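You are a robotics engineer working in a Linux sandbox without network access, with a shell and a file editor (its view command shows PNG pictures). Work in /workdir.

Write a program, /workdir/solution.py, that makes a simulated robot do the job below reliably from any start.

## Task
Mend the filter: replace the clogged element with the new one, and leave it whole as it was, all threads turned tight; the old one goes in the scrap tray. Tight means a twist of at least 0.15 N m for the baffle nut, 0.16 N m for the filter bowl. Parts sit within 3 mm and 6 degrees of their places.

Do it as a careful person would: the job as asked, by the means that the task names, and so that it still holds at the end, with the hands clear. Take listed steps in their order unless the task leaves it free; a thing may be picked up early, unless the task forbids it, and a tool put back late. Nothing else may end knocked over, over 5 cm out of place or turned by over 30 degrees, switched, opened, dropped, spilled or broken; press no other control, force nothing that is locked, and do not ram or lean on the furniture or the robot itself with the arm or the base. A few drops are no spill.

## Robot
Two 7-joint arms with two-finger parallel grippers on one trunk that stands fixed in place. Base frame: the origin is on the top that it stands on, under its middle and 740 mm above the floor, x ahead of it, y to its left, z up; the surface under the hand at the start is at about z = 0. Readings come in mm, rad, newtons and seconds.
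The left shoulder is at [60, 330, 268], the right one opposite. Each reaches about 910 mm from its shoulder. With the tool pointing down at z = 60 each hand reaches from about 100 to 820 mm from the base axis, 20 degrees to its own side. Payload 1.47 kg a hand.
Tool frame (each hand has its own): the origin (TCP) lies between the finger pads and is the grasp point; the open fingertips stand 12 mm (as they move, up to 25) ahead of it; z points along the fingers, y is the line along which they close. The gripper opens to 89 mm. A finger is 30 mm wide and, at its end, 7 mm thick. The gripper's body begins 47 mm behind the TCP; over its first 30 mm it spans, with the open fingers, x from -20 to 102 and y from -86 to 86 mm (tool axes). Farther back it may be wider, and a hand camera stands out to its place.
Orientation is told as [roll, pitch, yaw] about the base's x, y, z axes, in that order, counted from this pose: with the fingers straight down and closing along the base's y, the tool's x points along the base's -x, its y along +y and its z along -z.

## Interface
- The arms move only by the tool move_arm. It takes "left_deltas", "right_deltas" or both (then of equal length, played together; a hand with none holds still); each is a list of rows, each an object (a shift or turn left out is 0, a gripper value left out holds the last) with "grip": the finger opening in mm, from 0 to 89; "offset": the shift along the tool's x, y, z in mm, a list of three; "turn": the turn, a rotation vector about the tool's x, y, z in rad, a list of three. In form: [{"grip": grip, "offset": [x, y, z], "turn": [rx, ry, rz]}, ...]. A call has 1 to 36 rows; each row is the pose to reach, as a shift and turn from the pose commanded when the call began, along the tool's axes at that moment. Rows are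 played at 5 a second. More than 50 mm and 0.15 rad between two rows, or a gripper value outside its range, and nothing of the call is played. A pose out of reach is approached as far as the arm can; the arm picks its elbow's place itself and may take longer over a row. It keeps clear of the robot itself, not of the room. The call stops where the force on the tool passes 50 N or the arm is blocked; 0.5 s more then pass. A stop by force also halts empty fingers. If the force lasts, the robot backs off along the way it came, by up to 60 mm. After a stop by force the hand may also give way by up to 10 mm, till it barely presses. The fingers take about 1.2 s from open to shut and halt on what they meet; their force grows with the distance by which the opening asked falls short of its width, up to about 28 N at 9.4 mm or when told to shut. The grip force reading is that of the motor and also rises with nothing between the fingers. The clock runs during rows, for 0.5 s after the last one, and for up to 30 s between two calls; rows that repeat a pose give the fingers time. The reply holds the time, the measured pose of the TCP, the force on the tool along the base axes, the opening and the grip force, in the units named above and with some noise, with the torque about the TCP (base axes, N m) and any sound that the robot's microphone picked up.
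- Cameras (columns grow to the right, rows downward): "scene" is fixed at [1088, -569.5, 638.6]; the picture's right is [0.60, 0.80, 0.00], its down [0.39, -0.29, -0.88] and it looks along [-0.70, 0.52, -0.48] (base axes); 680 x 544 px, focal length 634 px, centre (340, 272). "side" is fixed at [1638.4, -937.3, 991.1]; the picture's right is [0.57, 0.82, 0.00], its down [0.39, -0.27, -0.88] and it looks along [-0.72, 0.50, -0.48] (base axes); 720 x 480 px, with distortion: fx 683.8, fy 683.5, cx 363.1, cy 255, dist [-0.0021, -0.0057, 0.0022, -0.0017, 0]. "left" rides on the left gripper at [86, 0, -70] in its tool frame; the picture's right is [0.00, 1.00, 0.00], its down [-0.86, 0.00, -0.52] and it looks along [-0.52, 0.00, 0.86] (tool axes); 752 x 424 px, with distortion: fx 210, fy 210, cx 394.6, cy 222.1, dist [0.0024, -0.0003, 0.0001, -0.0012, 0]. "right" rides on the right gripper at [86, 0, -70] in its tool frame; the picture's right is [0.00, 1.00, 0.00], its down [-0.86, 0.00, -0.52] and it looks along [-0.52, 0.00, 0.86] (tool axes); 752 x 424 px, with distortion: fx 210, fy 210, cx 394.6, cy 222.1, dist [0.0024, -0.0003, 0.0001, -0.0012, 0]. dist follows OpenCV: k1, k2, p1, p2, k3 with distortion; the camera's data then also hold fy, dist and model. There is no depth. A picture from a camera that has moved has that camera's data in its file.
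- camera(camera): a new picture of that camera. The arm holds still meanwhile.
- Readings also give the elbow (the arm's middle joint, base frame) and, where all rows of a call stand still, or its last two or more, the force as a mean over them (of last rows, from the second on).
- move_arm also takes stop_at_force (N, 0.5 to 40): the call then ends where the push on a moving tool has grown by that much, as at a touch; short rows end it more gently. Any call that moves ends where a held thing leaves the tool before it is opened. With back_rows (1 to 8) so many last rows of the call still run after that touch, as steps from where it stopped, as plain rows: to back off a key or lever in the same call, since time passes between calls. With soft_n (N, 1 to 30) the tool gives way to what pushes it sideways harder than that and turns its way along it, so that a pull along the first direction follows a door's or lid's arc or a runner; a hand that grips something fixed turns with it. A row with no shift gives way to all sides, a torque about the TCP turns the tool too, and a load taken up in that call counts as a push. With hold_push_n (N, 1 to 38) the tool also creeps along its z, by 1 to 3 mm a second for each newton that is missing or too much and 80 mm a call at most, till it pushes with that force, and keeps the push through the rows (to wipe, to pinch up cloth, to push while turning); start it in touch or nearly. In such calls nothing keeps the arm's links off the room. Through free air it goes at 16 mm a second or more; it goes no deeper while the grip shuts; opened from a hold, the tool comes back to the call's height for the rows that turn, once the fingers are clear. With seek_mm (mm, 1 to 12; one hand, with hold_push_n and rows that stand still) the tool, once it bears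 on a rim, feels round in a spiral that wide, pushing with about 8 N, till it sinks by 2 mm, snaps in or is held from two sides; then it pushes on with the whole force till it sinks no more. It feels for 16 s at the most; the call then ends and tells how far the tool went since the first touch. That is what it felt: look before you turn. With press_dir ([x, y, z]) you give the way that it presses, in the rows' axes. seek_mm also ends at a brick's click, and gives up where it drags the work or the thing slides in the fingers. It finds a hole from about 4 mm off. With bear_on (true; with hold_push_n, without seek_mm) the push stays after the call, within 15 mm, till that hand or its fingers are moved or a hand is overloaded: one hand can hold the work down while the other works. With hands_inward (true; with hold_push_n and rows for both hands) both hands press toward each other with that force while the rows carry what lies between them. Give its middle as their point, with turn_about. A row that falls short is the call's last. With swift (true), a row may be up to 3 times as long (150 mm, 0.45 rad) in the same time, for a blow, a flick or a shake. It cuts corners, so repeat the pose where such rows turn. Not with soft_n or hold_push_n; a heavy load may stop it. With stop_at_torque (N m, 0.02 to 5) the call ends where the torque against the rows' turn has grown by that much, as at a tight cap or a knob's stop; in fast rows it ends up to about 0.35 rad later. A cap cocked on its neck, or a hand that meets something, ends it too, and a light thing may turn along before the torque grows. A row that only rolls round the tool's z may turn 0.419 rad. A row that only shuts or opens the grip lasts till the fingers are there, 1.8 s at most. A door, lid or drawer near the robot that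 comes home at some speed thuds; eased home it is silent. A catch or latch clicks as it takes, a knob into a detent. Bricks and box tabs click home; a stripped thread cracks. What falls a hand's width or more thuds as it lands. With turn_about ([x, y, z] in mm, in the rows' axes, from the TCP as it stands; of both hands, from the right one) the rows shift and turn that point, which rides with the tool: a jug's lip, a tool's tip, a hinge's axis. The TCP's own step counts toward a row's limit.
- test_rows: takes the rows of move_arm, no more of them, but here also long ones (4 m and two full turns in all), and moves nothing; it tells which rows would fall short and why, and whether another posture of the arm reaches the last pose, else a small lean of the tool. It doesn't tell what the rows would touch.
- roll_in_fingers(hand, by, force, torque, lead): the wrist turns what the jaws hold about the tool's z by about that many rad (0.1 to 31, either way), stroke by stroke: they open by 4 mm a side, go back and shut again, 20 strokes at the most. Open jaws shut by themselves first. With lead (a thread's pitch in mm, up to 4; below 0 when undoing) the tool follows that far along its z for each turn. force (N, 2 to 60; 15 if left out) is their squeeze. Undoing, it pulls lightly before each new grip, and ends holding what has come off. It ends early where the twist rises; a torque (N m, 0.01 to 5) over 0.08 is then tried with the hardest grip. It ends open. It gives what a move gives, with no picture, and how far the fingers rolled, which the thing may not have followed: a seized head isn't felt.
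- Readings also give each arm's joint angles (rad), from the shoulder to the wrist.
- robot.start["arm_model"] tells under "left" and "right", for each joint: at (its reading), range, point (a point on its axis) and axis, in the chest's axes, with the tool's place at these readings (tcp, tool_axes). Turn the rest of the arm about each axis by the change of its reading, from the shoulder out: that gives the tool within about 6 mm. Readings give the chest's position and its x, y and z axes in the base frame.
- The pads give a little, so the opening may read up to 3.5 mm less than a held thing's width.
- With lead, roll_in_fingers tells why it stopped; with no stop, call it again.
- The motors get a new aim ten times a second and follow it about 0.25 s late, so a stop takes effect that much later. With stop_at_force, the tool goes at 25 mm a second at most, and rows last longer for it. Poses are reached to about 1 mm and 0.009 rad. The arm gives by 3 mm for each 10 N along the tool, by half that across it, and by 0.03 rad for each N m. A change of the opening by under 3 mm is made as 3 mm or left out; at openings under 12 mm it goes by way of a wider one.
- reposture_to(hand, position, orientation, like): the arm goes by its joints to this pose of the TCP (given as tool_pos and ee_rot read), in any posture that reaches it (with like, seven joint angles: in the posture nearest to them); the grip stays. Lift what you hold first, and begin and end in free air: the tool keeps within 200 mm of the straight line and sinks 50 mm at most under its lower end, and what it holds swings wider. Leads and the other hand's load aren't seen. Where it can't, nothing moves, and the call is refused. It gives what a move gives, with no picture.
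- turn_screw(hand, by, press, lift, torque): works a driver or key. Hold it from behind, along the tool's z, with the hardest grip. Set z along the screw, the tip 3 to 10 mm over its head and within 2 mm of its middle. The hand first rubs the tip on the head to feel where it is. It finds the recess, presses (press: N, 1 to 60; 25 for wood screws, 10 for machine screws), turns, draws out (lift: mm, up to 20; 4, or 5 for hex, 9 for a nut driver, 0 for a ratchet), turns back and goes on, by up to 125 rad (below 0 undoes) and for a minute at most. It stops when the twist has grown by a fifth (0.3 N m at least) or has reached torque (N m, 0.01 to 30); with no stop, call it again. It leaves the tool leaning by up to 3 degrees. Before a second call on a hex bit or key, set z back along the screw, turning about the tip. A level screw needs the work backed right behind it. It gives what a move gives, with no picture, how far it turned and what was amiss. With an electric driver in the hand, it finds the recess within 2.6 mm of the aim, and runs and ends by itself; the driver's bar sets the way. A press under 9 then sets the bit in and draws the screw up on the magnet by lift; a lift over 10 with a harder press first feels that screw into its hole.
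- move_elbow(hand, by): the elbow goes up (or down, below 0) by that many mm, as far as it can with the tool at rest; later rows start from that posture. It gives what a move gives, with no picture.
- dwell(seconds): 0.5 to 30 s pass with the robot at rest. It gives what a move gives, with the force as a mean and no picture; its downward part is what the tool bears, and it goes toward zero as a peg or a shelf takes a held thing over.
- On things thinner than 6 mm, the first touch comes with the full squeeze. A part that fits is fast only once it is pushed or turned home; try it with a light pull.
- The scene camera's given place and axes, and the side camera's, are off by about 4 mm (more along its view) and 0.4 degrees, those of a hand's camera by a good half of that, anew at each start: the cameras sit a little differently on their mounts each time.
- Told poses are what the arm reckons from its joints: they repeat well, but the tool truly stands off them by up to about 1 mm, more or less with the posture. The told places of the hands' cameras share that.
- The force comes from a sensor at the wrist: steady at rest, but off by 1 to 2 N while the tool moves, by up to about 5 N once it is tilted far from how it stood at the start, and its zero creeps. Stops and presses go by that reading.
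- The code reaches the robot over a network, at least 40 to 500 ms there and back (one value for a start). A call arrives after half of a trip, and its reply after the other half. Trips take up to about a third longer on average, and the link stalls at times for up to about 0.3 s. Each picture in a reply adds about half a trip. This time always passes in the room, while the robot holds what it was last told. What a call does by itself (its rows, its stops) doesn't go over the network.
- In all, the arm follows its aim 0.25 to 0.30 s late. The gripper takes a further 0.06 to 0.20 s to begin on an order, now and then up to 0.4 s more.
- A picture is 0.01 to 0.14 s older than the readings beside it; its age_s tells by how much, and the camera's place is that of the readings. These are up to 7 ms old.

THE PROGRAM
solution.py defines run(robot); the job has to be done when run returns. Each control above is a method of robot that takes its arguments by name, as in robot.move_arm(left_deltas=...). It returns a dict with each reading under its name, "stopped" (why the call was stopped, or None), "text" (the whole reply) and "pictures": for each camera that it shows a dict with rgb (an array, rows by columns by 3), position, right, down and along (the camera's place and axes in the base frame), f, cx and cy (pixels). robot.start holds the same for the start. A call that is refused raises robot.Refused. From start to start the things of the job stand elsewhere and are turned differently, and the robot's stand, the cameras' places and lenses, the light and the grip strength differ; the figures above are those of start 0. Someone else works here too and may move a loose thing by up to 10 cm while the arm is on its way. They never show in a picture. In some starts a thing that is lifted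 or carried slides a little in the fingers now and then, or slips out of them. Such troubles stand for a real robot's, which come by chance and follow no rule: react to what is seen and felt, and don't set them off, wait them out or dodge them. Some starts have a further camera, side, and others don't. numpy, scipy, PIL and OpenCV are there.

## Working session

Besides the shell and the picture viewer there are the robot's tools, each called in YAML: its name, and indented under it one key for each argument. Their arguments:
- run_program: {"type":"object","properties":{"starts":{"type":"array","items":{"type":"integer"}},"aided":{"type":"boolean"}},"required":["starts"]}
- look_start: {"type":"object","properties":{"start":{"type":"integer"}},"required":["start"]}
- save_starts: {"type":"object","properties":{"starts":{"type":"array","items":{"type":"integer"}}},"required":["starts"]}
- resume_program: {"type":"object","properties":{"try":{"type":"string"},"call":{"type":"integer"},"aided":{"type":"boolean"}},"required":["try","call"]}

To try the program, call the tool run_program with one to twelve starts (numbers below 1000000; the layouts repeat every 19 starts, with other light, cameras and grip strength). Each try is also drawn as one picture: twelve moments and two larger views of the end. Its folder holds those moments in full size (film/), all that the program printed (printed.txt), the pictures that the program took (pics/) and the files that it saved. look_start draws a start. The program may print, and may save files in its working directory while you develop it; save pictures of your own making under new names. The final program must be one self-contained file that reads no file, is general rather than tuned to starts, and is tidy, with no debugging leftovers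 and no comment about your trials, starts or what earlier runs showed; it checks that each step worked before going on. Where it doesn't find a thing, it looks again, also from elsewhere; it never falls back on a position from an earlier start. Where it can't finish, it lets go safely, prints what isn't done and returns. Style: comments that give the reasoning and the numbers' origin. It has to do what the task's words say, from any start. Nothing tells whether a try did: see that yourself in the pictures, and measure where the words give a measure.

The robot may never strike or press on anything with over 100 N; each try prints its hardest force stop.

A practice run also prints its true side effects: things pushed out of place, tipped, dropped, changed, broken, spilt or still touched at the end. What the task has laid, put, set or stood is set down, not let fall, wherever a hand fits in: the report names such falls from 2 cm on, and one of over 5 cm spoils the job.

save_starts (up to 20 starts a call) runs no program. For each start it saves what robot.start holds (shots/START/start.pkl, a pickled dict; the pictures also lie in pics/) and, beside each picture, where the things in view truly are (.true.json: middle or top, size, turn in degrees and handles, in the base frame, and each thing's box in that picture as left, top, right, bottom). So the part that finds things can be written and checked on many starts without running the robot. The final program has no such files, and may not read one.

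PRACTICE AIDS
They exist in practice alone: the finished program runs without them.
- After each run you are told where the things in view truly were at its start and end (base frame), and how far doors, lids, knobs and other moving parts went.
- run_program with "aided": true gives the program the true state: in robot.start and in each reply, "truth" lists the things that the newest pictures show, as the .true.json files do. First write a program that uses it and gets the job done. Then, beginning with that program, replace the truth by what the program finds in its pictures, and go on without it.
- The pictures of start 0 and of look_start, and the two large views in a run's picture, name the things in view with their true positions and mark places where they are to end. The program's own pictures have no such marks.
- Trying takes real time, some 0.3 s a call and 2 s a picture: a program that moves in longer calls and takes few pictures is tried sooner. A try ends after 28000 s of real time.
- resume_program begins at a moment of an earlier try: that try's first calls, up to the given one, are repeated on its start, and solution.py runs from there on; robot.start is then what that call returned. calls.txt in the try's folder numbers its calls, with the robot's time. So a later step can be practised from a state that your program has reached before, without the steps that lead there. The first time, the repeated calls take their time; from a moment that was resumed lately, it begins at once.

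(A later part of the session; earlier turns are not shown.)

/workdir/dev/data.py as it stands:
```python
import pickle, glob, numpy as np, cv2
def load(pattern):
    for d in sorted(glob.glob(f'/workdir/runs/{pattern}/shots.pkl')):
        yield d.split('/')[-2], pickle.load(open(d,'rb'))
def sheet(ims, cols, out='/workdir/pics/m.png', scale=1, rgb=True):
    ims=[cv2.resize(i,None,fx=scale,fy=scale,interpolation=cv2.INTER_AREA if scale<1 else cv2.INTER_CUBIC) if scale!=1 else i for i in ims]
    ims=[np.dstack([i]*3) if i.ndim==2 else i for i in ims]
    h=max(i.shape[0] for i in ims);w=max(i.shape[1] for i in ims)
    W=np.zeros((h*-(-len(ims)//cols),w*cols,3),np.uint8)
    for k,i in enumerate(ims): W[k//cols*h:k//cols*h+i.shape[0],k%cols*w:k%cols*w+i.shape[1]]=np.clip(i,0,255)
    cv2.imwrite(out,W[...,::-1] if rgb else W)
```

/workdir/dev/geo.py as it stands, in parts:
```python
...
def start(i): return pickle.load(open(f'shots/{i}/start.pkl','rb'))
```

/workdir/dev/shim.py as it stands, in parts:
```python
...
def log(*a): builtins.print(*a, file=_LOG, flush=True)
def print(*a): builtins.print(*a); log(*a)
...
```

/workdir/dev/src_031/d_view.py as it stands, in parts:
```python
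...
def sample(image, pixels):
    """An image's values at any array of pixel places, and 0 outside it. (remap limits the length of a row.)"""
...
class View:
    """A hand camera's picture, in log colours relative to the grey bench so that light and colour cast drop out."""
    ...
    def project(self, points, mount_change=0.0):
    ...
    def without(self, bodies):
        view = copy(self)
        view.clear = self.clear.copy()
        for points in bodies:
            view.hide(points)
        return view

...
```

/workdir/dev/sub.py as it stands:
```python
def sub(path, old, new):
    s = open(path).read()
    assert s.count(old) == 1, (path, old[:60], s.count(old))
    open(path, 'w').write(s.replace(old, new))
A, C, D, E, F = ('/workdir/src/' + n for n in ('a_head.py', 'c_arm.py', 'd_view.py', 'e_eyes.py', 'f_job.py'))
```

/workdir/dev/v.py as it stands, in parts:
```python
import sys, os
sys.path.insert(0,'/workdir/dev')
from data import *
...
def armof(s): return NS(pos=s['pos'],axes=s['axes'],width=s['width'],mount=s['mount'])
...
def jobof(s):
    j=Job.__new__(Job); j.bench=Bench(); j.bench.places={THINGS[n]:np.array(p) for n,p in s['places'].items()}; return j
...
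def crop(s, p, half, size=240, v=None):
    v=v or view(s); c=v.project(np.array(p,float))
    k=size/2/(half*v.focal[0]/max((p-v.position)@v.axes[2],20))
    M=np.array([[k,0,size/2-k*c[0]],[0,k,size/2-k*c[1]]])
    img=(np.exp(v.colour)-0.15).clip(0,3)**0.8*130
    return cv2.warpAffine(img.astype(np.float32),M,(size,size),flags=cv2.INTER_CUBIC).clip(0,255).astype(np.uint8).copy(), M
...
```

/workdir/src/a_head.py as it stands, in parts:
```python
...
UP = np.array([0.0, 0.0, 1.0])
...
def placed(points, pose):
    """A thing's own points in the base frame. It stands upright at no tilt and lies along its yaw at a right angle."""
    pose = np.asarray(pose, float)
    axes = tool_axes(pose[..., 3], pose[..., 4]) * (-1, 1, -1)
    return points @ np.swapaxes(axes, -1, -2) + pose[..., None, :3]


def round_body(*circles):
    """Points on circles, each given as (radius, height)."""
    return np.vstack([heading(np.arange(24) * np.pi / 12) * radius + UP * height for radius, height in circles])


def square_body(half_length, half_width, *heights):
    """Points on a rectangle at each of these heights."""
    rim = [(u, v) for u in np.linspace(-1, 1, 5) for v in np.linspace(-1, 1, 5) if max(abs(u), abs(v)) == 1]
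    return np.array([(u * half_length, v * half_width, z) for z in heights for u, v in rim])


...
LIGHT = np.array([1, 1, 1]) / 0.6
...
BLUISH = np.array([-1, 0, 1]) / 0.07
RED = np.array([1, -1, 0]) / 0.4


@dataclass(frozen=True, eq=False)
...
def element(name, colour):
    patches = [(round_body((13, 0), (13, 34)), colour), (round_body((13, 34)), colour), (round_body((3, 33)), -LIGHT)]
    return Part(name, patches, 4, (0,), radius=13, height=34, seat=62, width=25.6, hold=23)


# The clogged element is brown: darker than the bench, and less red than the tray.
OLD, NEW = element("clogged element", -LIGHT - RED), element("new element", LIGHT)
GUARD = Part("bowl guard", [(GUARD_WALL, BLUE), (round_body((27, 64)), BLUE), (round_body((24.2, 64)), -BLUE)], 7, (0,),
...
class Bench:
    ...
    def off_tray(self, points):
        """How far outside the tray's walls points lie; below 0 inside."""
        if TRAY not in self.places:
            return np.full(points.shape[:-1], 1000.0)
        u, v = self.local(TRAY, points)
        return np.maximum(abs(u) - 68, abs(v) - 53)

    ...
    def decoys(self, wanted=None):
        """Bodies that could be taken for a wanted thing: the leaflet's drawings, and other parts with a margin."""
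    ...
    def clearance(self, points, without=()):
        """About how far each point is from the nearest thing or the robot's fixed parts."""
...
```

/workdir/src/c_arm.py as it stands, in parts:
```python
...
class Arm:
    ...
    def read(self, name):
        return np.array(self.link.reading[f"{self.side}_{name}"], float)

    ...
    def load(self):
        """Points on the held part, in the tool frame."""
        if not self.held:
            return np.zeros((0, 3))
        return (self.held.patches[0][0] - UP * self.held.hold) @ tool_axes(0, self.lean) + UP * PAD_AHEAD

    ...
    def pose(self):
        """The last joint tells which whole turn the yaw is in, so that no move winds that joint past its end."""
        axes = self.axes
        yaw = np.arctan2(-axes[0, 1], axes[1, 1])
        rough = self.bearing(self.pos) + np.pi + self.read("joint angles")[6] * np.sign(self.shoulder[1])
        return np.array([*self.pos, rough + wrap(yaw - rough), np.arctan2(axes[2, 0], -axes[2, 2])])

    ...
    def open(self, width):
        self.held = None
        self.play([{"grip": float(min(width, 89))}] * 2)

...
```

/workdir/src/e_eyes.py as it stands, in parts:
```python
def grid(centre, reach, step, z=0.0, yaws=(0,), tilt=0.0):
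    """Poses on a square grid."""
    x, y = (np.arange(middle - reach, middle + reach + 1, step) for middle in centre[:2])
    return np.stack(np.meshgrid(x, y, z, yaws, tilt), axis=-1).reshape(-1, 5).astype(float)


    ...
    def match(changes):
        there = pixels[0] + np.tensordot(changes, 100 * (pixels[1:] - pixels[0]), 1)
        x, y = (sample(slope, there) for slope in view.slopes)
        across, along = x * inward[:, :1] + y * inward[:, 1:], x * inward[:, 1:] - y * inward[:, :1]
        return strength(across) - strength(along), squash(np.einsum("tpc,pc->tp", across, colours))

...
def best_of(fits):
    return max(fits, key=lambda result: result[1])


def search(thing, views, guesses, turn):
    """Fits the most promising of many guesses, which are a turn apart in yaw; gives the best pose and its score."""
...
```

View /workdir/pics/m.png

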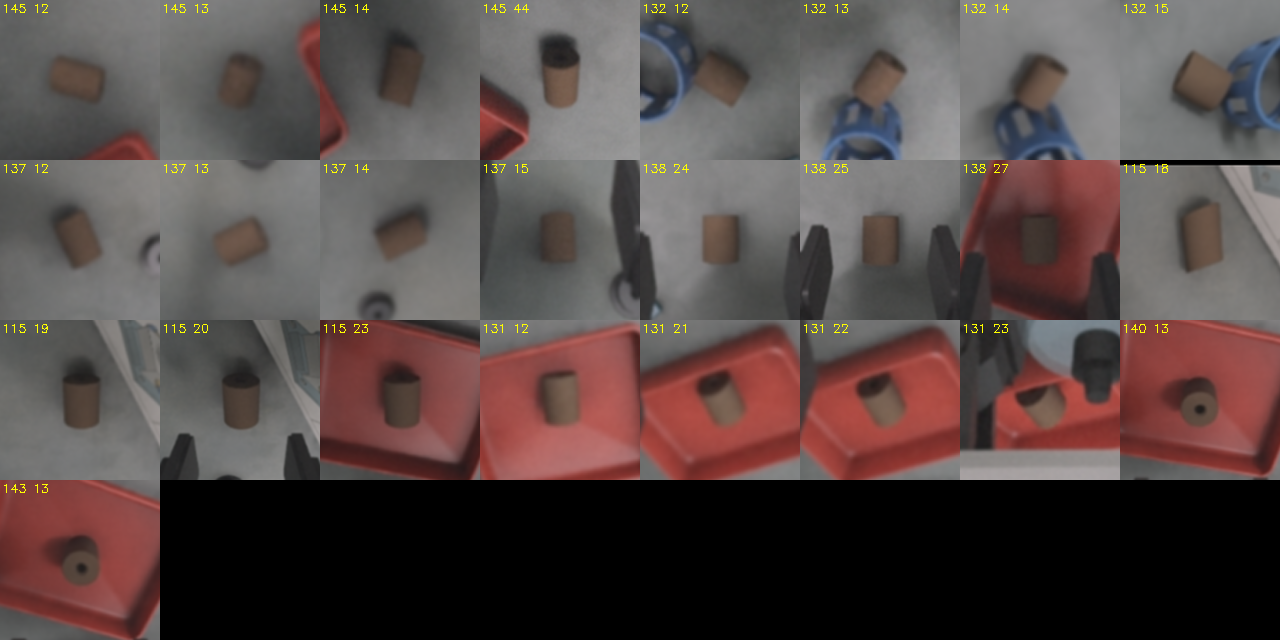

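```bash
cd /workdir && cat > dev/t_slips.py <<'EOF'
import sys,re,glob,pickle,numpy as np
for d in sorted(glob.glob('/workdir/runs/0[2-9]*_start*')):
    try: L=open(d+'/log.txt').read().split('\n')
    except: continue
    S=None
    for i,l in enumerate(L):
        m=re.match(r'Setback: the (.*) slipped out',l)
        if not m or 'DROPPED' in L[i-1]: continue
        S=S or pickle.load(open(d+'/shots.pkl','rb'))
        nxt=next((int(x.split()[1]) for x in L[i:] if x.startswith('   shot')),None)
        t=next((s['truth'][m[1]] for s in S[nxt:] if m[1] in s['truth']),None) if nxt is not None else None
        prev=[x for x in L[:i] if re.match(r'  \d',x)][-2:]
        P=[re.search(r'\[(.*?)\]',x)[1] for x in prev]
        print(d[-12:],m[1][-7:],'from',P[0],'at',P[1],re.search(r'row \d+',prev[1]) and re.search(r'row \d+',prev[1])[0],'->',t and (t['centre'],t['tilt']))
EOF
python3 dev/t_slips.py; ls -d runs/0[2-9]*_start* | wc -l
```

```text
/021_start57 fle nut from 679.6, -98.5, 28.8 at 680.3, -98.5, 142.1 row 9 -> ([682.0, -98.0, 7.0], 0)
/024_start80 fle nut from 313.1, -182.1, 153.8 at 371.4, -44.9, 149.9 row 9 -> ([363.0, -73.0, 7.0], 0)
/024_start80 element from 425.2, -161.3, 34.6 at 424.8, -161.4, 133.3 row 8 -> ([425.0, -161.0, 17.0], 0)
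026_start108 fle nut from 188.4, -36.7, 37.3 at 188.2, -36.6, 38.6 row 1 -> ([191.0, -36.0, 7.0], 0)
026_start110 fle nut from 459.3, 36.4, 59.3 at 461.0, 36.1, 38.3 row 7 -> ([459.0, 42.0, 7.0], 0)
/027_start76 fle nut from 170.8, 93.6, 149.6 at 466.2, -23.5, 168.4 row 16 -> ([438.0, 8.0, 7.0], 0)
/027_start80 l guard from 482.7, -302.8, 180.1 at 482.5, -301.9, 91.3 row 5 -> ([567.0, -237.0, 27.0], 90)
/027_start82 l guard from 352.2, -148.4, 185.8 at 304.7, -139.2, 204.4 row 4 -> ([447.0, -69.0, 32.0], 0)
029_start117 l guard from 270.0, -61.2, 186.3 at 271.2, -62.3, 97.1 row 6 -> ([257.0, -52.0, 32.0], 0)
033_start115 l guard from 207.5, -76.3, 237.7 at 368.5, -295.4, 185.4 row 17 -> ([369.0, -291.0, 32.0], 0)
033_start115 l guard from 368.0, -296.0, 65.5 at 367.9, -294.6, 185.6 row 10 -> ([378.0, -377.0, 27.0], 90)
033_start115 l guard from 350.1, -235.4, 185.7 at 271.4, -121.2, 239.5 row 8 -> ([331.0, 90.0, 27.0], 90)
033_start139 l guard from 365.8, -165.9, 173.7 at 384.4, -175.6, 177.7 row 8 -> ([709.0, -554.0, 27.0], 90)
033_start141 er bowl from 412.3, 54.2, 34.0 at 412.4, 54.3, 148.6 row 9 -> ([433.0, 32.0, 24.0], 90)
033_start142 l guard from 475.1, 168.9, 65.9 at 474.5, 167.9, 165.3 row 8 -> ([301.0, 189.0, 27.0], 90)
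033_start142 fle nut from 401.2, 258.5, 149.7 at 578.4, 90.9, 167.8 row 13 -> ([536.0, 118.0, 7.0], 0)
033_start142 l guard from 585.4, 257.5, 37.6 at 585.5, 258.7, 151.8 row 9 -> ([540.0, 261.0, 32.0], 0)
100
```

```bash
cd /workdir && cat > dev/t_old2.py <<'EOF'
import sys; sys.path.insert(0,'dev')
from v import *
from multiprocessing import Pool
Y=np.array([0,1,-1.])
COL={'cur':-LIGHT-RED,'Y.1':Y/.1,'Y.07':Y/.07,'Y+':Y/.1-0.3*LIGHT,'mix':np.array([-.15,1.15,-1])/.08}
def best(b,part,views,c,reach):
    res=[]
    for g,turn in [(grid(c,reach,part.step),0),(grid(c,reach,7,part.radius,np.arange(7)*np.pi/7,np.pi/2),.45)]:
        g[b.off_tray(g)<0,2]+=4
        m=placed(UP[None]*part.height/2,g)[:,0]*(1,1,0); g=g[b.clearance(m,(OLD,))>part.radius-5]
        res.append(search(part,views,g,turn))
    return res
def work(d):
    out=[]
    for name,shots in load(d):
        n=0
        for i,s in enumerate(shots):
            t=s['truth'].get('clogged element')
            if not t or s['held'] or t['centre'][2]>30 or s['tag'] not in('locate','review'): continue
            c=np.array(t['centre'],float)
            if np.hypot(*(c-s['pos'])[:2])>150 or s['pos'][2]>300: continue
            b=jobof(s).bench; b.stack=[]; b.places.pop(OLD,None)
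            v=View(s['pic'],armof(s)).without(b.decoys(OLD))
            if sample(v.clear,v.project(c)[None])[0]<.99: continue
            w=v.without([c+round_body((24,-20),(24,20))]); row=[]
            for k,col in COL.items():
                p=element('x',col); r=best(b,p,[v],c,60); pose,sc=best_of(r)
                ok=np.hypot(*(placed(UP[None]*17,pose)[0]-c)[:2])<6 and (pose[4]>1)==(45<t['tilt']<135)
                row+= [sc*(1 if ok else -1), best_of(best(b,p,[w],s['pos'],180))[1]]
            out.append((name,i,t['tilt'],c[2],row)); n+=1
            if n==3: break
    return out
if __name__=='__main__':
    ds='033_start145 033_start132 033_start137 033_start138 033_start115 029_start131 033_start140 026_start92 026_start111 029_start122 029_start132 032_start136'.split()
    print(list(COL))
    with Pool(2) as p:
        for R in p.imap(work,ds):
            for r in R: print(r[0][-3:],r[1],r[2],r[3],' | '.join(f'{a:5.2f} {b:.2f}' for a,b in zip(r[4][::2],r[4][1::2])),flush=True)
EOF
time python3 dev/t_old2.py
```

```text
['cur', 'Y.1', 'Y.07', 'Y+', 'mix']
145 12 90 13.0  0.39 0.23 |  0.46 0.18 |  0.51 0.20 |  0.50 0.24 |  0.45 0.17
145 13 90 13.0  0.40 0.20 |  0.40 0.16 |  0.45 0.17 |  0.46 0.18 |  0.38 0.12
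145 14 90 13.0  0.35 0.26 |  0.40 0.16 |  0.45 0.17 |  0.43 0.23 |  0.39 0.14
132 12 90 13.0  0.33 0.29 |  0.35 0.20 |  0.39 0.21 |  0.36 0.21 |  0.35 0.21
132 15 90 13.0 -0.33 0.25 |  0.33 0.18 |  0.37 0.23 |  0.37 0.26 |  0.33 0.13
132 16 90 13.0 -0.38 0.32 |  0.30 0.22 |  0.35 0.24 |  0.35 0.28 |  0.30 0.13
137 12 90 13.0  0.39 0.30 |  0.43 0.14 |  0.48 0.18 |  0.47 0.20 |  0.43 0.15
137 13 90 13.0  0.43 0.29 |  0.46 0.19 |  0.51 0.21 |  0.51 0.25 |  0.46 0.11
137 14 90 13.0  0.42 0.27 |  0.39 0.15 |  0.44 0.15 |  0.44 0.18 |  0.38 0.15
138 24 90 13.0  0.48 0.25 |  0.50 0.15 |  0.54 0.17 |  0.53 0.21 |  0.50 0.14
138 27 90 17.0  0.40 0.22 |  0.37 0.10 |  0.42 0.18 |  0.37 0.14 |  0.49 0.09
115 19 90 13.0  0.53 0.25 |  0.42 0.20 |  0.46 0.16 |  0.50 0.23 |  0.41 0.14
115 23 90 17.0  0.52 0.24 |  0.39 0.18 |  0.42 0.18 |  0.45 0.23 |  0.47 0.14
131 12 90 17.0  0.53 0.27 |  0.45 0.21 |  0.50 0.23 |  0.49 0.25 |  0.52 0.13
140 13 0 21.0  0.64 0.29 |  0.66 0.23 |  0.70 0.23 |  0.66 0.24 |  0.74 0.23
t92 13 0 21.0  0.36 0.19 |  0.62 0.17 |  0.66 0.20 |  0.53 0.22 |  0.72 0.14
111 14 0 21.0  0.38 0.22 |  0.58 0.16 |  0.62 0.17 |  0.53 0.17 |  0.67 0.09
122 14 0 21.0  0.44 0.26 |  0.57 0.17 |  0.61 0.18 |  0.53 0.20 |  0.66 0.10
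132 34 0 17.0 -0.25 0.26 |  0.64 0.24 |  0.68 0.26 |  0.63 0.26 |  0.64 0.15
132 35 0 17.0  0.46 0.29 |  0.66 0.22 |  0.70 0.23 |  0.67 0.27 |  0.66 0.11
132 36 0 17.0  0.50 0.32 |  0.73 0.23 |  0.76 0.24 |  0.72 0.29 |  0.73 0.15
136 21 0 21.0  0.62 0.23 |  0.63 0.19 |  0.66 0.20 |  0.63 0.23 |  0.71 0.20
real	1m29.334s
user	2m43.851s
sys	0m0.821s
```

```bash
cd /workdir && python3 - <<'EOF'
import sys; sys.path.insert(0,'/workdir/dev')
from sub import *
sub(A, "RED = np.array([1, -1, 0]) / 0.4\n", "RED = np.array([1, -1, 0]) / 0.4\nBROWN = np.array([-1, 8, -7]) / 0.4     # against the red tray as well\n")
sub(A, "# The clogged element is brown: darker than the bench, and less red than the tray.\n", "")
sub(A, '"clogged element", -LIGHT - RED)', '"clogged element", BROWN)')
EOF
cat > dev/t_f.py <<'EOF'
import sys; sys.path.insert(0,'dev')
from v import *
name,shots=next(load('033_start144')); ims=[]
idx=[i for i,s in enumerate(shots) if i>15 and s['tag'] in('pick','review')]
for i in idx[1:9]:
    s=shots[i]; v=View(s['pic'],armof(s)); f=s['places']['filter']
    im,M=crop(s,f[:3]+(25,-25,25),95,380,v=v)
    for box,col in ((square_body(56,34,50),(255,255,0)),(square_body(60,46,14),(0,255,0)),(square_body(56,34,14),(255,0,0))):
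        for q in v.project(placed(box,f))@M[:,:2].T+M[:,2]: cv2.circle(im,tuple(q.round().astype(int)),2,col,-1)
    cv2.putText(im,f"{i} {s['side']}",(2,12),0,.4,(255,255,0)); ims.append(im)
sheet(ims,4)
EOF
python3 dev/t_f.py; grep -n "50 N\|passed\|blocked" runs/033_start144/log.txt | cut -c1-260; grep "changed by as much" runs/033_start144/log.txt | tail -6 | cut -c1-110; grep "^-- plan.*49.6 -> \[" runs/033_start144/log.txt | tail -6
```

```text
333:  597.7 r move [370.5, -228.8, 53.9] roll=2.19 t=0.49 w=49.7 F=[-0.4, -0.3, 0.2] J=[-0.6, 1.2, -0.5] ['stopped in row 7 (right hand): the force on the tool passed its limit at 50 N (the readings are from after the stop); the commanded pose is now the me']
  486.5 r move [179.4, -47.9, 30.1] roll=3.14 t=0.00 w=25.5 F=[-0.1, -0.2, 0.6] J=[0.8, 0.3, 0.1] ["stopped in
  529.4 r move [370.8, -228.0, 53.8] roll=2.19 t=0.49 w=49.7 F=[-1.1, -1.0, 1.4] J=[-0.6, 1.2, -0.5] ["stopped
  553.0 l move [372.6, -229.7, 41.2] roll=3.46 t=0.26 w=49.9 F=[0.1, 0.5, -0.3] J=[1.0, 0.1, -0.3] ["stopped i
  577.7 l move [370.6, -226.7, 52.9] roll=3.46 t=0.48 w=49.9 F=[-0.5, 1.5, 0.8] J=[1.0, 0.0, -0.8] ["stopped i
  623.8 l move [372.7, -230.0, 40.8] roll=3.46 t=0.26 w=49.9 F=[0.0, 0.3, -0.7] J=[0.9, 0.2, -0.4] ["stopped i
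  644.6 l move [371.5, -226.1, 53.0] roll=3.46 t=0.48 w=49.9 F=[0.0, 0.9, 0.1] J=[0.9, 0.1, -0.8] ["stopped in
-- plan _ 120 49.6 -> [370.67, -227.81, 33.6, 2.5, 0.49] cpu 0.0
-- plan _ 120 49.6 -> [373.13, -229.2, 34.59, 2.4, 0.26] cpu 0.0
-- plan _ 120 49.6 -> [371.11, -226.9, 33.6, 2.4, 0.49] cpu 0.0
-- plan _ 120 49.6 -> [370.75, -227.17, 33.6, 2.5, 0.49] cpu 0.0
-- plan _ 120 49.6 -> [372.78, -229.41, 34.59, 2.4, 0.26] cpu 0.0
-- plan _ 120 49.6 -> [371.14, -226.73, 33.6, 2.4, 0.49] cpu 0.0
```

View /workdir/pics/m.png

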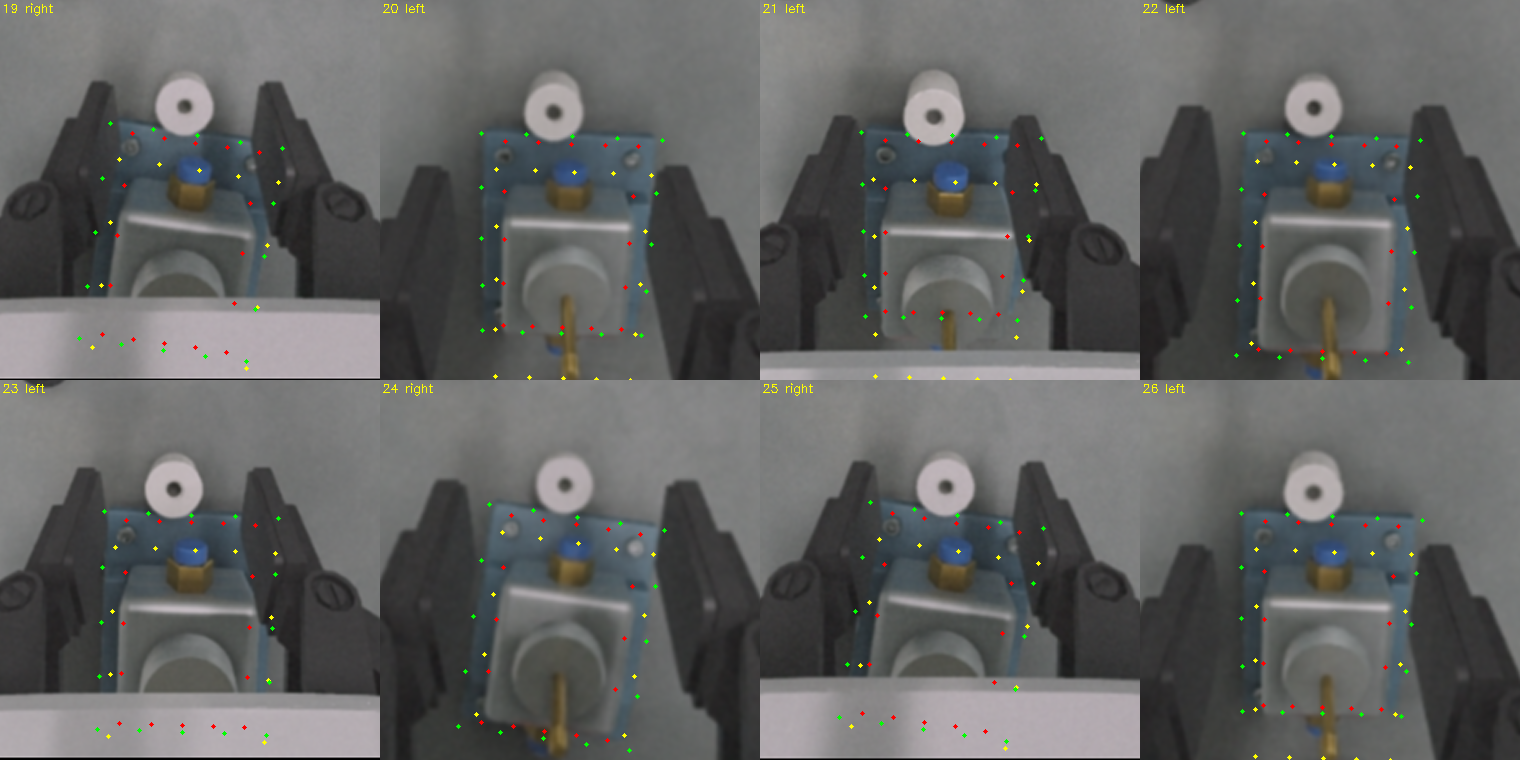

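```bash
cd /workdir && ls shots | tr '\n' ' '; cat > dev/t_wall.py <<'EOF'
import sys,json,pickle,glob,numpy as np,cv2
sys.path.insert(0,'/workdir/dev')
from data import sheet
ims=[]
for n in range(19):
    S=pickle.load(open(f'/workdir/shots/{n}/start.pkl','rb'))
    T={}
    for f in glob.glob(f'/workdir/shots/{n}/pics/*.true.json'):
        j=json.load(open(f)); j=j if isinstance(j,list) else j.get('things',j)
        for t in j: T[t['name']]=t
    g=T['bowl guard']; c=np.array(g['centre'][:2]+[0.]); a=np.radians(g['yaw'])
    U=np.array([np.cos(a),np.sin(a),0]); V=np.array([-np.sin(a),np.cos(a),0])
    lv=(np.array(T['leaflet']['centre'])-c)@V if 'leaflet' in T else None
    u,v=np.meshgrid(np.arange(-800,800,6.),np.arange(800,-500,-6.))
    P=c+u[...,None]*U+v[...,None]*V
    p=S['pictures'].get('side',S['pictures']['scene'])
    L=(P-p['position'])@np.array([p['right'],p['down'],p['along']]).T
    px=(L[...,:2]/np.maximum(L[...,2:],1)*p['f']+(p['cx'],p['cy'])).astype(np.float32)
    im=cv2.remap(np.asarray(p['rgb']),px,None,cv2.INTER_LINEAR)
    cv2.line(im,(0,int(230/6)),(40,int(230/6)),(255,255,0)); cv2.line(im,(226,int(230/6)),(266,int(230/6)),(255,255,0))
    for y in (330,-330):
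        q=np.array([60,y,0])-c; cv2.circle(im,(int((q@U+800)/6),int((800-q@V)/6)),4,(255,0,0),-1)
    cv2.putText(im,f"{n} {lv and round(lv)}",(2,12),0,.4,(255,255,0)); ims.append(im)
sheet(ims,5)
EOF
python3 dev/t_wall.py
```

```text
0 1 10 11 12 13 14 15 16 17 18 2 3 4 5 6 7 8 9 
```

View /workdir/pics/m.png

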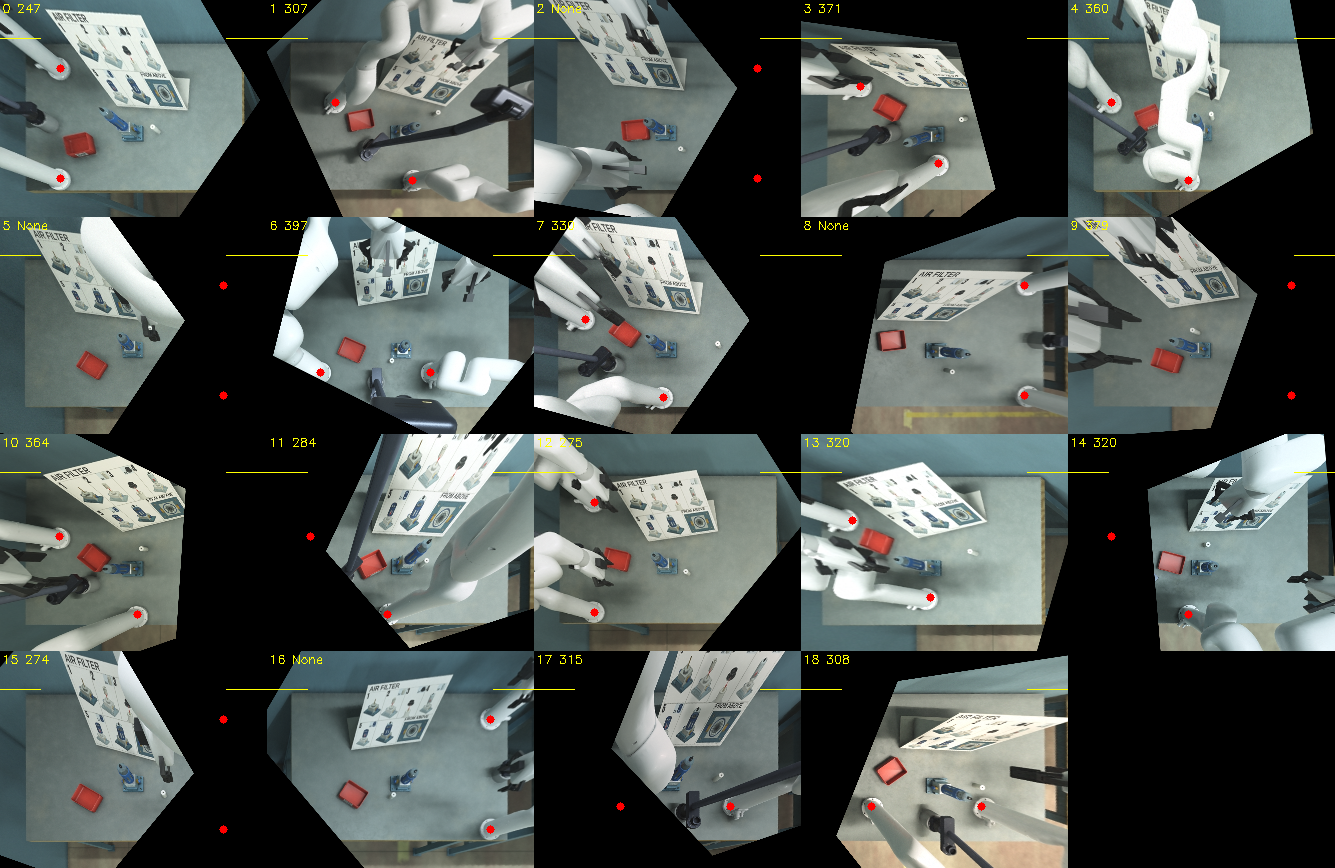

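```bash
cd /workdir && awk '/is out of reach/{n++} n>=2' runs/033_start145/log.txt | awk '/>> pick/{f=1} f' | grep -v "shot\|   fit \(b\|fi\|new\)" | cut -c1-190 | head -64
```

```text
>> pick right clogged element _
-- plan _ 120 49.6 -> [278.47, 78.54, 33.08, 5.26, -0.52] cpu 0.0
  728.2 r move [279.2, 78.2, 152.7] roll=4.19 t=-0.52 w=49.6 F=[-1.1, 0.2, -0.1] J=[0.2, 1.5, -1.2] 
   fit scrap tray [205.45, -25.11, 0.0, 2.89, 0.0] d [-0.21, -3.64, 0.0] s=0.54
   fit clogged element [290.19, 57.0, 13.0, 2.14, 1.57] d [-3.5, 3.15, 0.0] s=0.49
   search clogged element 3239 [266.22, 94.36, 0.0, 0.0, 0.0] s=0.32
   search clogged element 14844 [267.75, 89.45, 13.0, 5.34, 1.57] s=0.44
-- review right clogged element -> False cpu 1.0
  731.2 r move [274.4, 81.3, 88.6] roll=4.18 t=-0.53 w=49.6 F=[-1.1, 0.7, -0.2] J=[0.2, 1.4, -1.2] 
   fit clogged element [291.14, 55.97, 13.0, 2.14, 1.57] d [0.95, -1.03, 0.0] s=0.50
   search clogged element 3249 [378.4, -5.28, 0.0, 0.0, 0.0] s=0.32
   search clogged element 14911 [271.56, 86.34, 13.0, 5.28, 1.57] s=0.49
  733.7 r move [275.3, 80.1, 73.4] roll=4.17 t=-0.53 w=49.6 F=[-1.2, 0.1, 0.2] J=[0.2, 1.4, -1.2] 
  736.8 r move [275.9, 80.9, 33.2] roll=4.18 t=-0.53 w=49.6 F=[-1.0, 0.4, 0.0] J=[0.3, 1.3, -1.3] 
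  738.5 r move [275.9, 81.2, 33.3] roll=4.18 t=-0.52 w=26.8 F=[-0.8, 0.0, -0.1] J=[0.3, 1.3, -1.3] 
  741.4 r move [276.2, 81.2, 153.7] roll=4.18 t=-0.53 w=26.8 F=[-1.3, 0.1, -0.2] J=[0.2, 1.5, -1.1] 
>> put_down right _ scrap tray
-- plan _ 120 37.6 -> [208.68, -17.99, 33.0, 4.59, 1.05] cpu 0.0
  748.0 r move [209.0, -17.8, 152.5] roll=3.47 t=1.05 w=26.8 F=[0.5, 0.6, 0.9] J=[1.0, 0.1, 2.2] 
   fit scrap tray [205.45, -25.11, 0.0, 2.89, 0.0] d [0.0, 0.0, 0.0] s=0.00
   search scrap tray 5292 [199.44, 6.64, 0.0, 1.28, 0.0] s=0.12
Setback: the scrap tray isn't where it was.
>> back_off
  751.4 r move [208.0, -18.4, 250.1] roll=3.47 t=1.05 w=26.8 F=[0.6, 0.8, 0.6] J=[1.8, -0.5, 2.0] 
>> scrap clogged element
>> survey _
  755.3 l move [343.4, 124.8, 539.6] roll=3.14 t=-0.00 w=88.8 F=[-0.1, -0.1, -0.6] J=[0.6, 0.1, 0.0] 
-- go_to [343.6, 124.89, 540.0] 540.0 3.14 -> True cpu 0.0
-- go_to [364.9, -158.14, 540.0] 540.0 3.14 -> False cpu 0.0
>> unwind
  760.1 r move [469.8, -99.4, 251.0] roll=3.14 t=0.00 w=26.8 F=[-0.3, 0.4, -0.3] J=[3.0, -1.9, 2.4] 
-- go_to [469.44, -99.22, 380.0] 249.8 3.14 -> True cpu 0.0
-- go_to [469.44, -99.22, 380.0] 380.0 3.14 -> False cpu 0.0
-- go_to [364.9, -158.14, 540.0] 540.0 3.14 -> False cpu 0.0
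Setback: the right arm can't get out of the way.
>> back_off
>> scrap clogged element
>> survey _
  764.5 l move [343.5, 124.4, 540.7] roll=2.00 t=0.00 w=88.8 F=[0.1, -0.1, -0.9] J=[0.6, -0.0, 0.0] 
-- go_to [343.6, 124.89, 540.0] 540.0 2.0 -> True cpu 0.0
-- go_to [364.9, -158.14, 540.0] 540.0 2.0 -> False cpu 0.0
>> unwind
  766.0 r move [469.8, -99.4, 251.0] roll=3.13 t=0.00 w=26.8 F=[-0.1, 0.9, -0.4] J=[3.0, -1.9, 2.4] 
-- go_to [469.44, -99.22, 380.0] 251.1 3.14 -> True cpu 0.0
-- go_to [469.44, -99.22, 380.0] 380.0 3.14 -> False cpu 0.0
-- go_to [364.9, -158.14, 540.0] 540.0 2.0 -> False cpu 0.0
Setback: the right arm can't get out of the way.
>> back_off
>> unwind
  767.8 r move [468.8, -99.4, 251.1] roll=3.14 t=0.00 w=26.8 F=[0.0, 0.5, -0.2] J=[3.0, -1.9, 2.4] 
-- go_to [469.44, -99.22, 380.0] 251.0 3.14 -> True cpu 0.0
-- go_to [469.44, -99.22, 380.0] 380.0 3.14 -> False cpu 0.0
>> scrap clogged element
>> survey _
  774.8 l move [344.1, 125.2, 539.7] roll=4.29 t=0.00 w=88.8 F=[0.1, 0.0, -0.8] J=[0.5, 0.1, 0.0] 
-- go_to [343.6, 124.89, 540.0] 540.0 4.3 -> True cpu 0.0
-- go_to [364.9, -158.14, 540.0] 540.0 4.3 -> False cpu 0.0
>> unwind
  776.3 r move [469.9, -99.4, 250.9] roll=3.14 t=-0.01 w=26.8 F=[-0.3, 0.5, -0.3] J=[3.0, -1.9, 2.3] 
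-- go_to [469.44, -99.22, 380.0] 251.0 3.14 -> True cpu 0.0
-- go_to [469.44, -99.22, 380.0] 380.0 3.14 -> False cpu 0.0
-- go_to [364.9, -158.14, 540.0] 540.0 4.3 -> False cpu 0.0
Setback: the right arm can't get out of the way.
>> back_off
```

```bash
cd /workdir && grep -B14 "didn't go on" runs/033_start141/log.txt | cut -c1-200; echo; grep -B12 "didn't get down" runs/033_start142/log.txt | grep -v "shot\|   fit \(bo\|fi\|new\|cl\|sc\)\|search" | cut -c1-200; echo; awk '/DROPPED/{f=1} f' runs/033_start138/log.txt | awk '/out of reach/{exit} 1' | grep "search clog\|plan\|>> " | cut -c1-120
```

```text
   shot 36
   fit bowl guard [680.04, 255.42] d [-0.56, -0.28, 0.0] s=0.37
-- in_hand left [0.0, 0.0, 66.0] (2.5,2.5) -> [-0.52, 0.35, 66.0] cpu 0.1
  1025.8 l move [680.2, 255.9, 186.2] roll=3.13 t=0.00 w=54.0 F=[0.1, -0.1, -0.9] J=[0.1, 0.0, -0.0] 
-- plan _ 127.0 54.3 -> [599.05, 56.87, 116.0, 2.67, 0.0] cpu 0.0
  1029.7 l move [598.9, 56.5, 242.6] roll=3.14 t=-0.00 w=54.0 F=[0.2, 0.0, -0.8] J=[0.3, 0.2, -0.1] 
  1031.0 l move [598.8, 56.5, 225.8] roll=3.14 t=0.01 w=54.0 F=[0.1, 0.0, -0.8] J=[0.3, 0.2, -0.1] 
  1033.4 l move [600.2, 57.2, 201.6] roll=3.14 t=-0.00 w=54.0 F=[0.2, 0.1, -0.5] J=[0.3, 0.2, -0.1] ["stopped in row 8 (left hand): the force on the tool changed by as much as was asked; the commanded
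  1034.6 l move [599.0, 56.6, 201.6] roll=3.14 t=0.00 w=54.0 F=[1.2, -0.4, 0.4] J=[0.3, 0.2, -0.1] ["stopped in row 3 (left hand): the force on the tool changed by as much as was asked; the commanded 
-- touch [599.05, 56.87, 116.0, 2.67, 0.0] 117.0 -> 84.6 cpu 0.0
   shot 37
   fit bowl guard [598.16, 56.53, 135.03] d [-0.4, -0.05, 2.43] s=0.44
-- in_hand left [-0.52, 0.35, 69.0] _ -> [-0.85, 0.57, 66.57] cpu 0.1
  1043.8 l move [601.4, 56.8, 121.3] roll=3.14 t=-0.02 w=54.0 F=[1.5, 0.1, -1.1] J=[0.3, 0.2, -0.1] ['the left tool went since the first touch: [2.4, 0.3, -79.7]']
Setback: the bowl guard didn't go on.

  620.4 l move [536.9, 118.2, 148.2] roll=2.83 t=0.00 w=48.6 F=[-0.2, 0.1, 0.6] J=[0.2, 0.2, -0.1] 
   fit baffle nut [536.93, 118.35, 0.0, 0.0, 0.0] d [0.07, -0.1, 0.0] s=0.49
-- review left baffle nut -> False cpu 1.0
  623.6 l move [536.6, 118.1, 71.2] roll=2.83 t=0.00 w=48.6 F=[-0.5, 0.1, 0.5] J=[0.3, 0.2, -0.1] 
   fit baffle nut [536.61, 117.87, 0.0, 0.0, 0.0] d [-0.31, -0.47, 0.0] s=0.60
  625.3 l move [536.3, 118.5, 56.9] roll=2.83 t=0.00 w=48.6 F=[-0.5, 0.1, 0.5] J=[0.3, 0.2, -0.1] 
  627.5 l move [538.8, 116.1, 35.8] roll=2.83 t=0.01 w=48.6 F=[-0.3, 0.3, 0.7] J=[0.3, 0.2, -0.1] ["stopped in row 8 (left hand): the force on the tool changed by as much as was asked; the commanded p
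Setback: the fingers didn't get down round the baffle nut.

>> back_off
>> scrap clogged element
>> locate clogged element
   search clogged element 9750 [852.56, 221.2, 0.0, 0.0, 0.0] s=0.27
   search clogged element 45049 [623.55, 275.72, 13.0, 4.61, 1.57] s=0.22
   search clogged element 8689 [511.77, -38.28, 0.0, 0.0, 0.0] s=0.15
   search clogged element 40177 [672.92, 99.73, 13.0, 4.7, 1.57] s=0.14
>> survey _
   search clogged element 95346 [827.17, -470.17, 0.0, 0.0, 0.0] s=0.27
   search clogged element 434397 [-92.82, 0.65, 13.0, 1.14, 1.57] s=0.26
   search clogged element 95346 [-100.51, -330.99, 0.0, 0.0, 0.0] s=0.35
   search clogged element 434397 [-103.69, -334.01, 13.0, 2.15, 1.57] s=0.36
   search clogged element 95346 [148.9, 328.28, 0.0, 0.0, 0.0] s=0.27
   search clogged element 434397 [574.74, -318.26, 13.0, 4.98, 1.57] s=0.40
-- plan _ 120 37.6 -> [811.46, 165.45, 37.6, 2.93, 0.49] cpu 0.3
>> locate clogged element
>> pick left clogged element _
-- plan _ 120 49.6 -> None cpu 0.0
>> pick left clogged element _
-- plan _ 120 49.6 -> None cpu 0.0
```

```bash
cd /workdir && python3 - <<'EOF'
import sys; sys.path.insert(0,'dev')
from v import *
name,shots=next(load('033_start145'))
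i=[i for i,s in enumerate(shots) if s['tag']=='review' and s['held']=='clogged element'][-2]
ims=[]
for i in [i for i,s in enumerate(shots) if s['tag']=='review' and s['held']=='clogged element'][:2]:
    s=shots[i]; v=View(s['pic'],armof(s)); print(i,s['pos'])
    ims+= [np.asarray(s['pic']['rgb']), np.asarray(s['pic']['rgb'])*(0.3+0.7*v.clear[...,None])]
sheet(ims,2)
EOF
grep -n "reposture" runs/033_start145/calls.txt | head -3 | cut -c1-400
```

```text
46 [209.  -17.8 152.5]
47 [332.  -43.6 149.2]
257:257 803.6 s reposture_to
```

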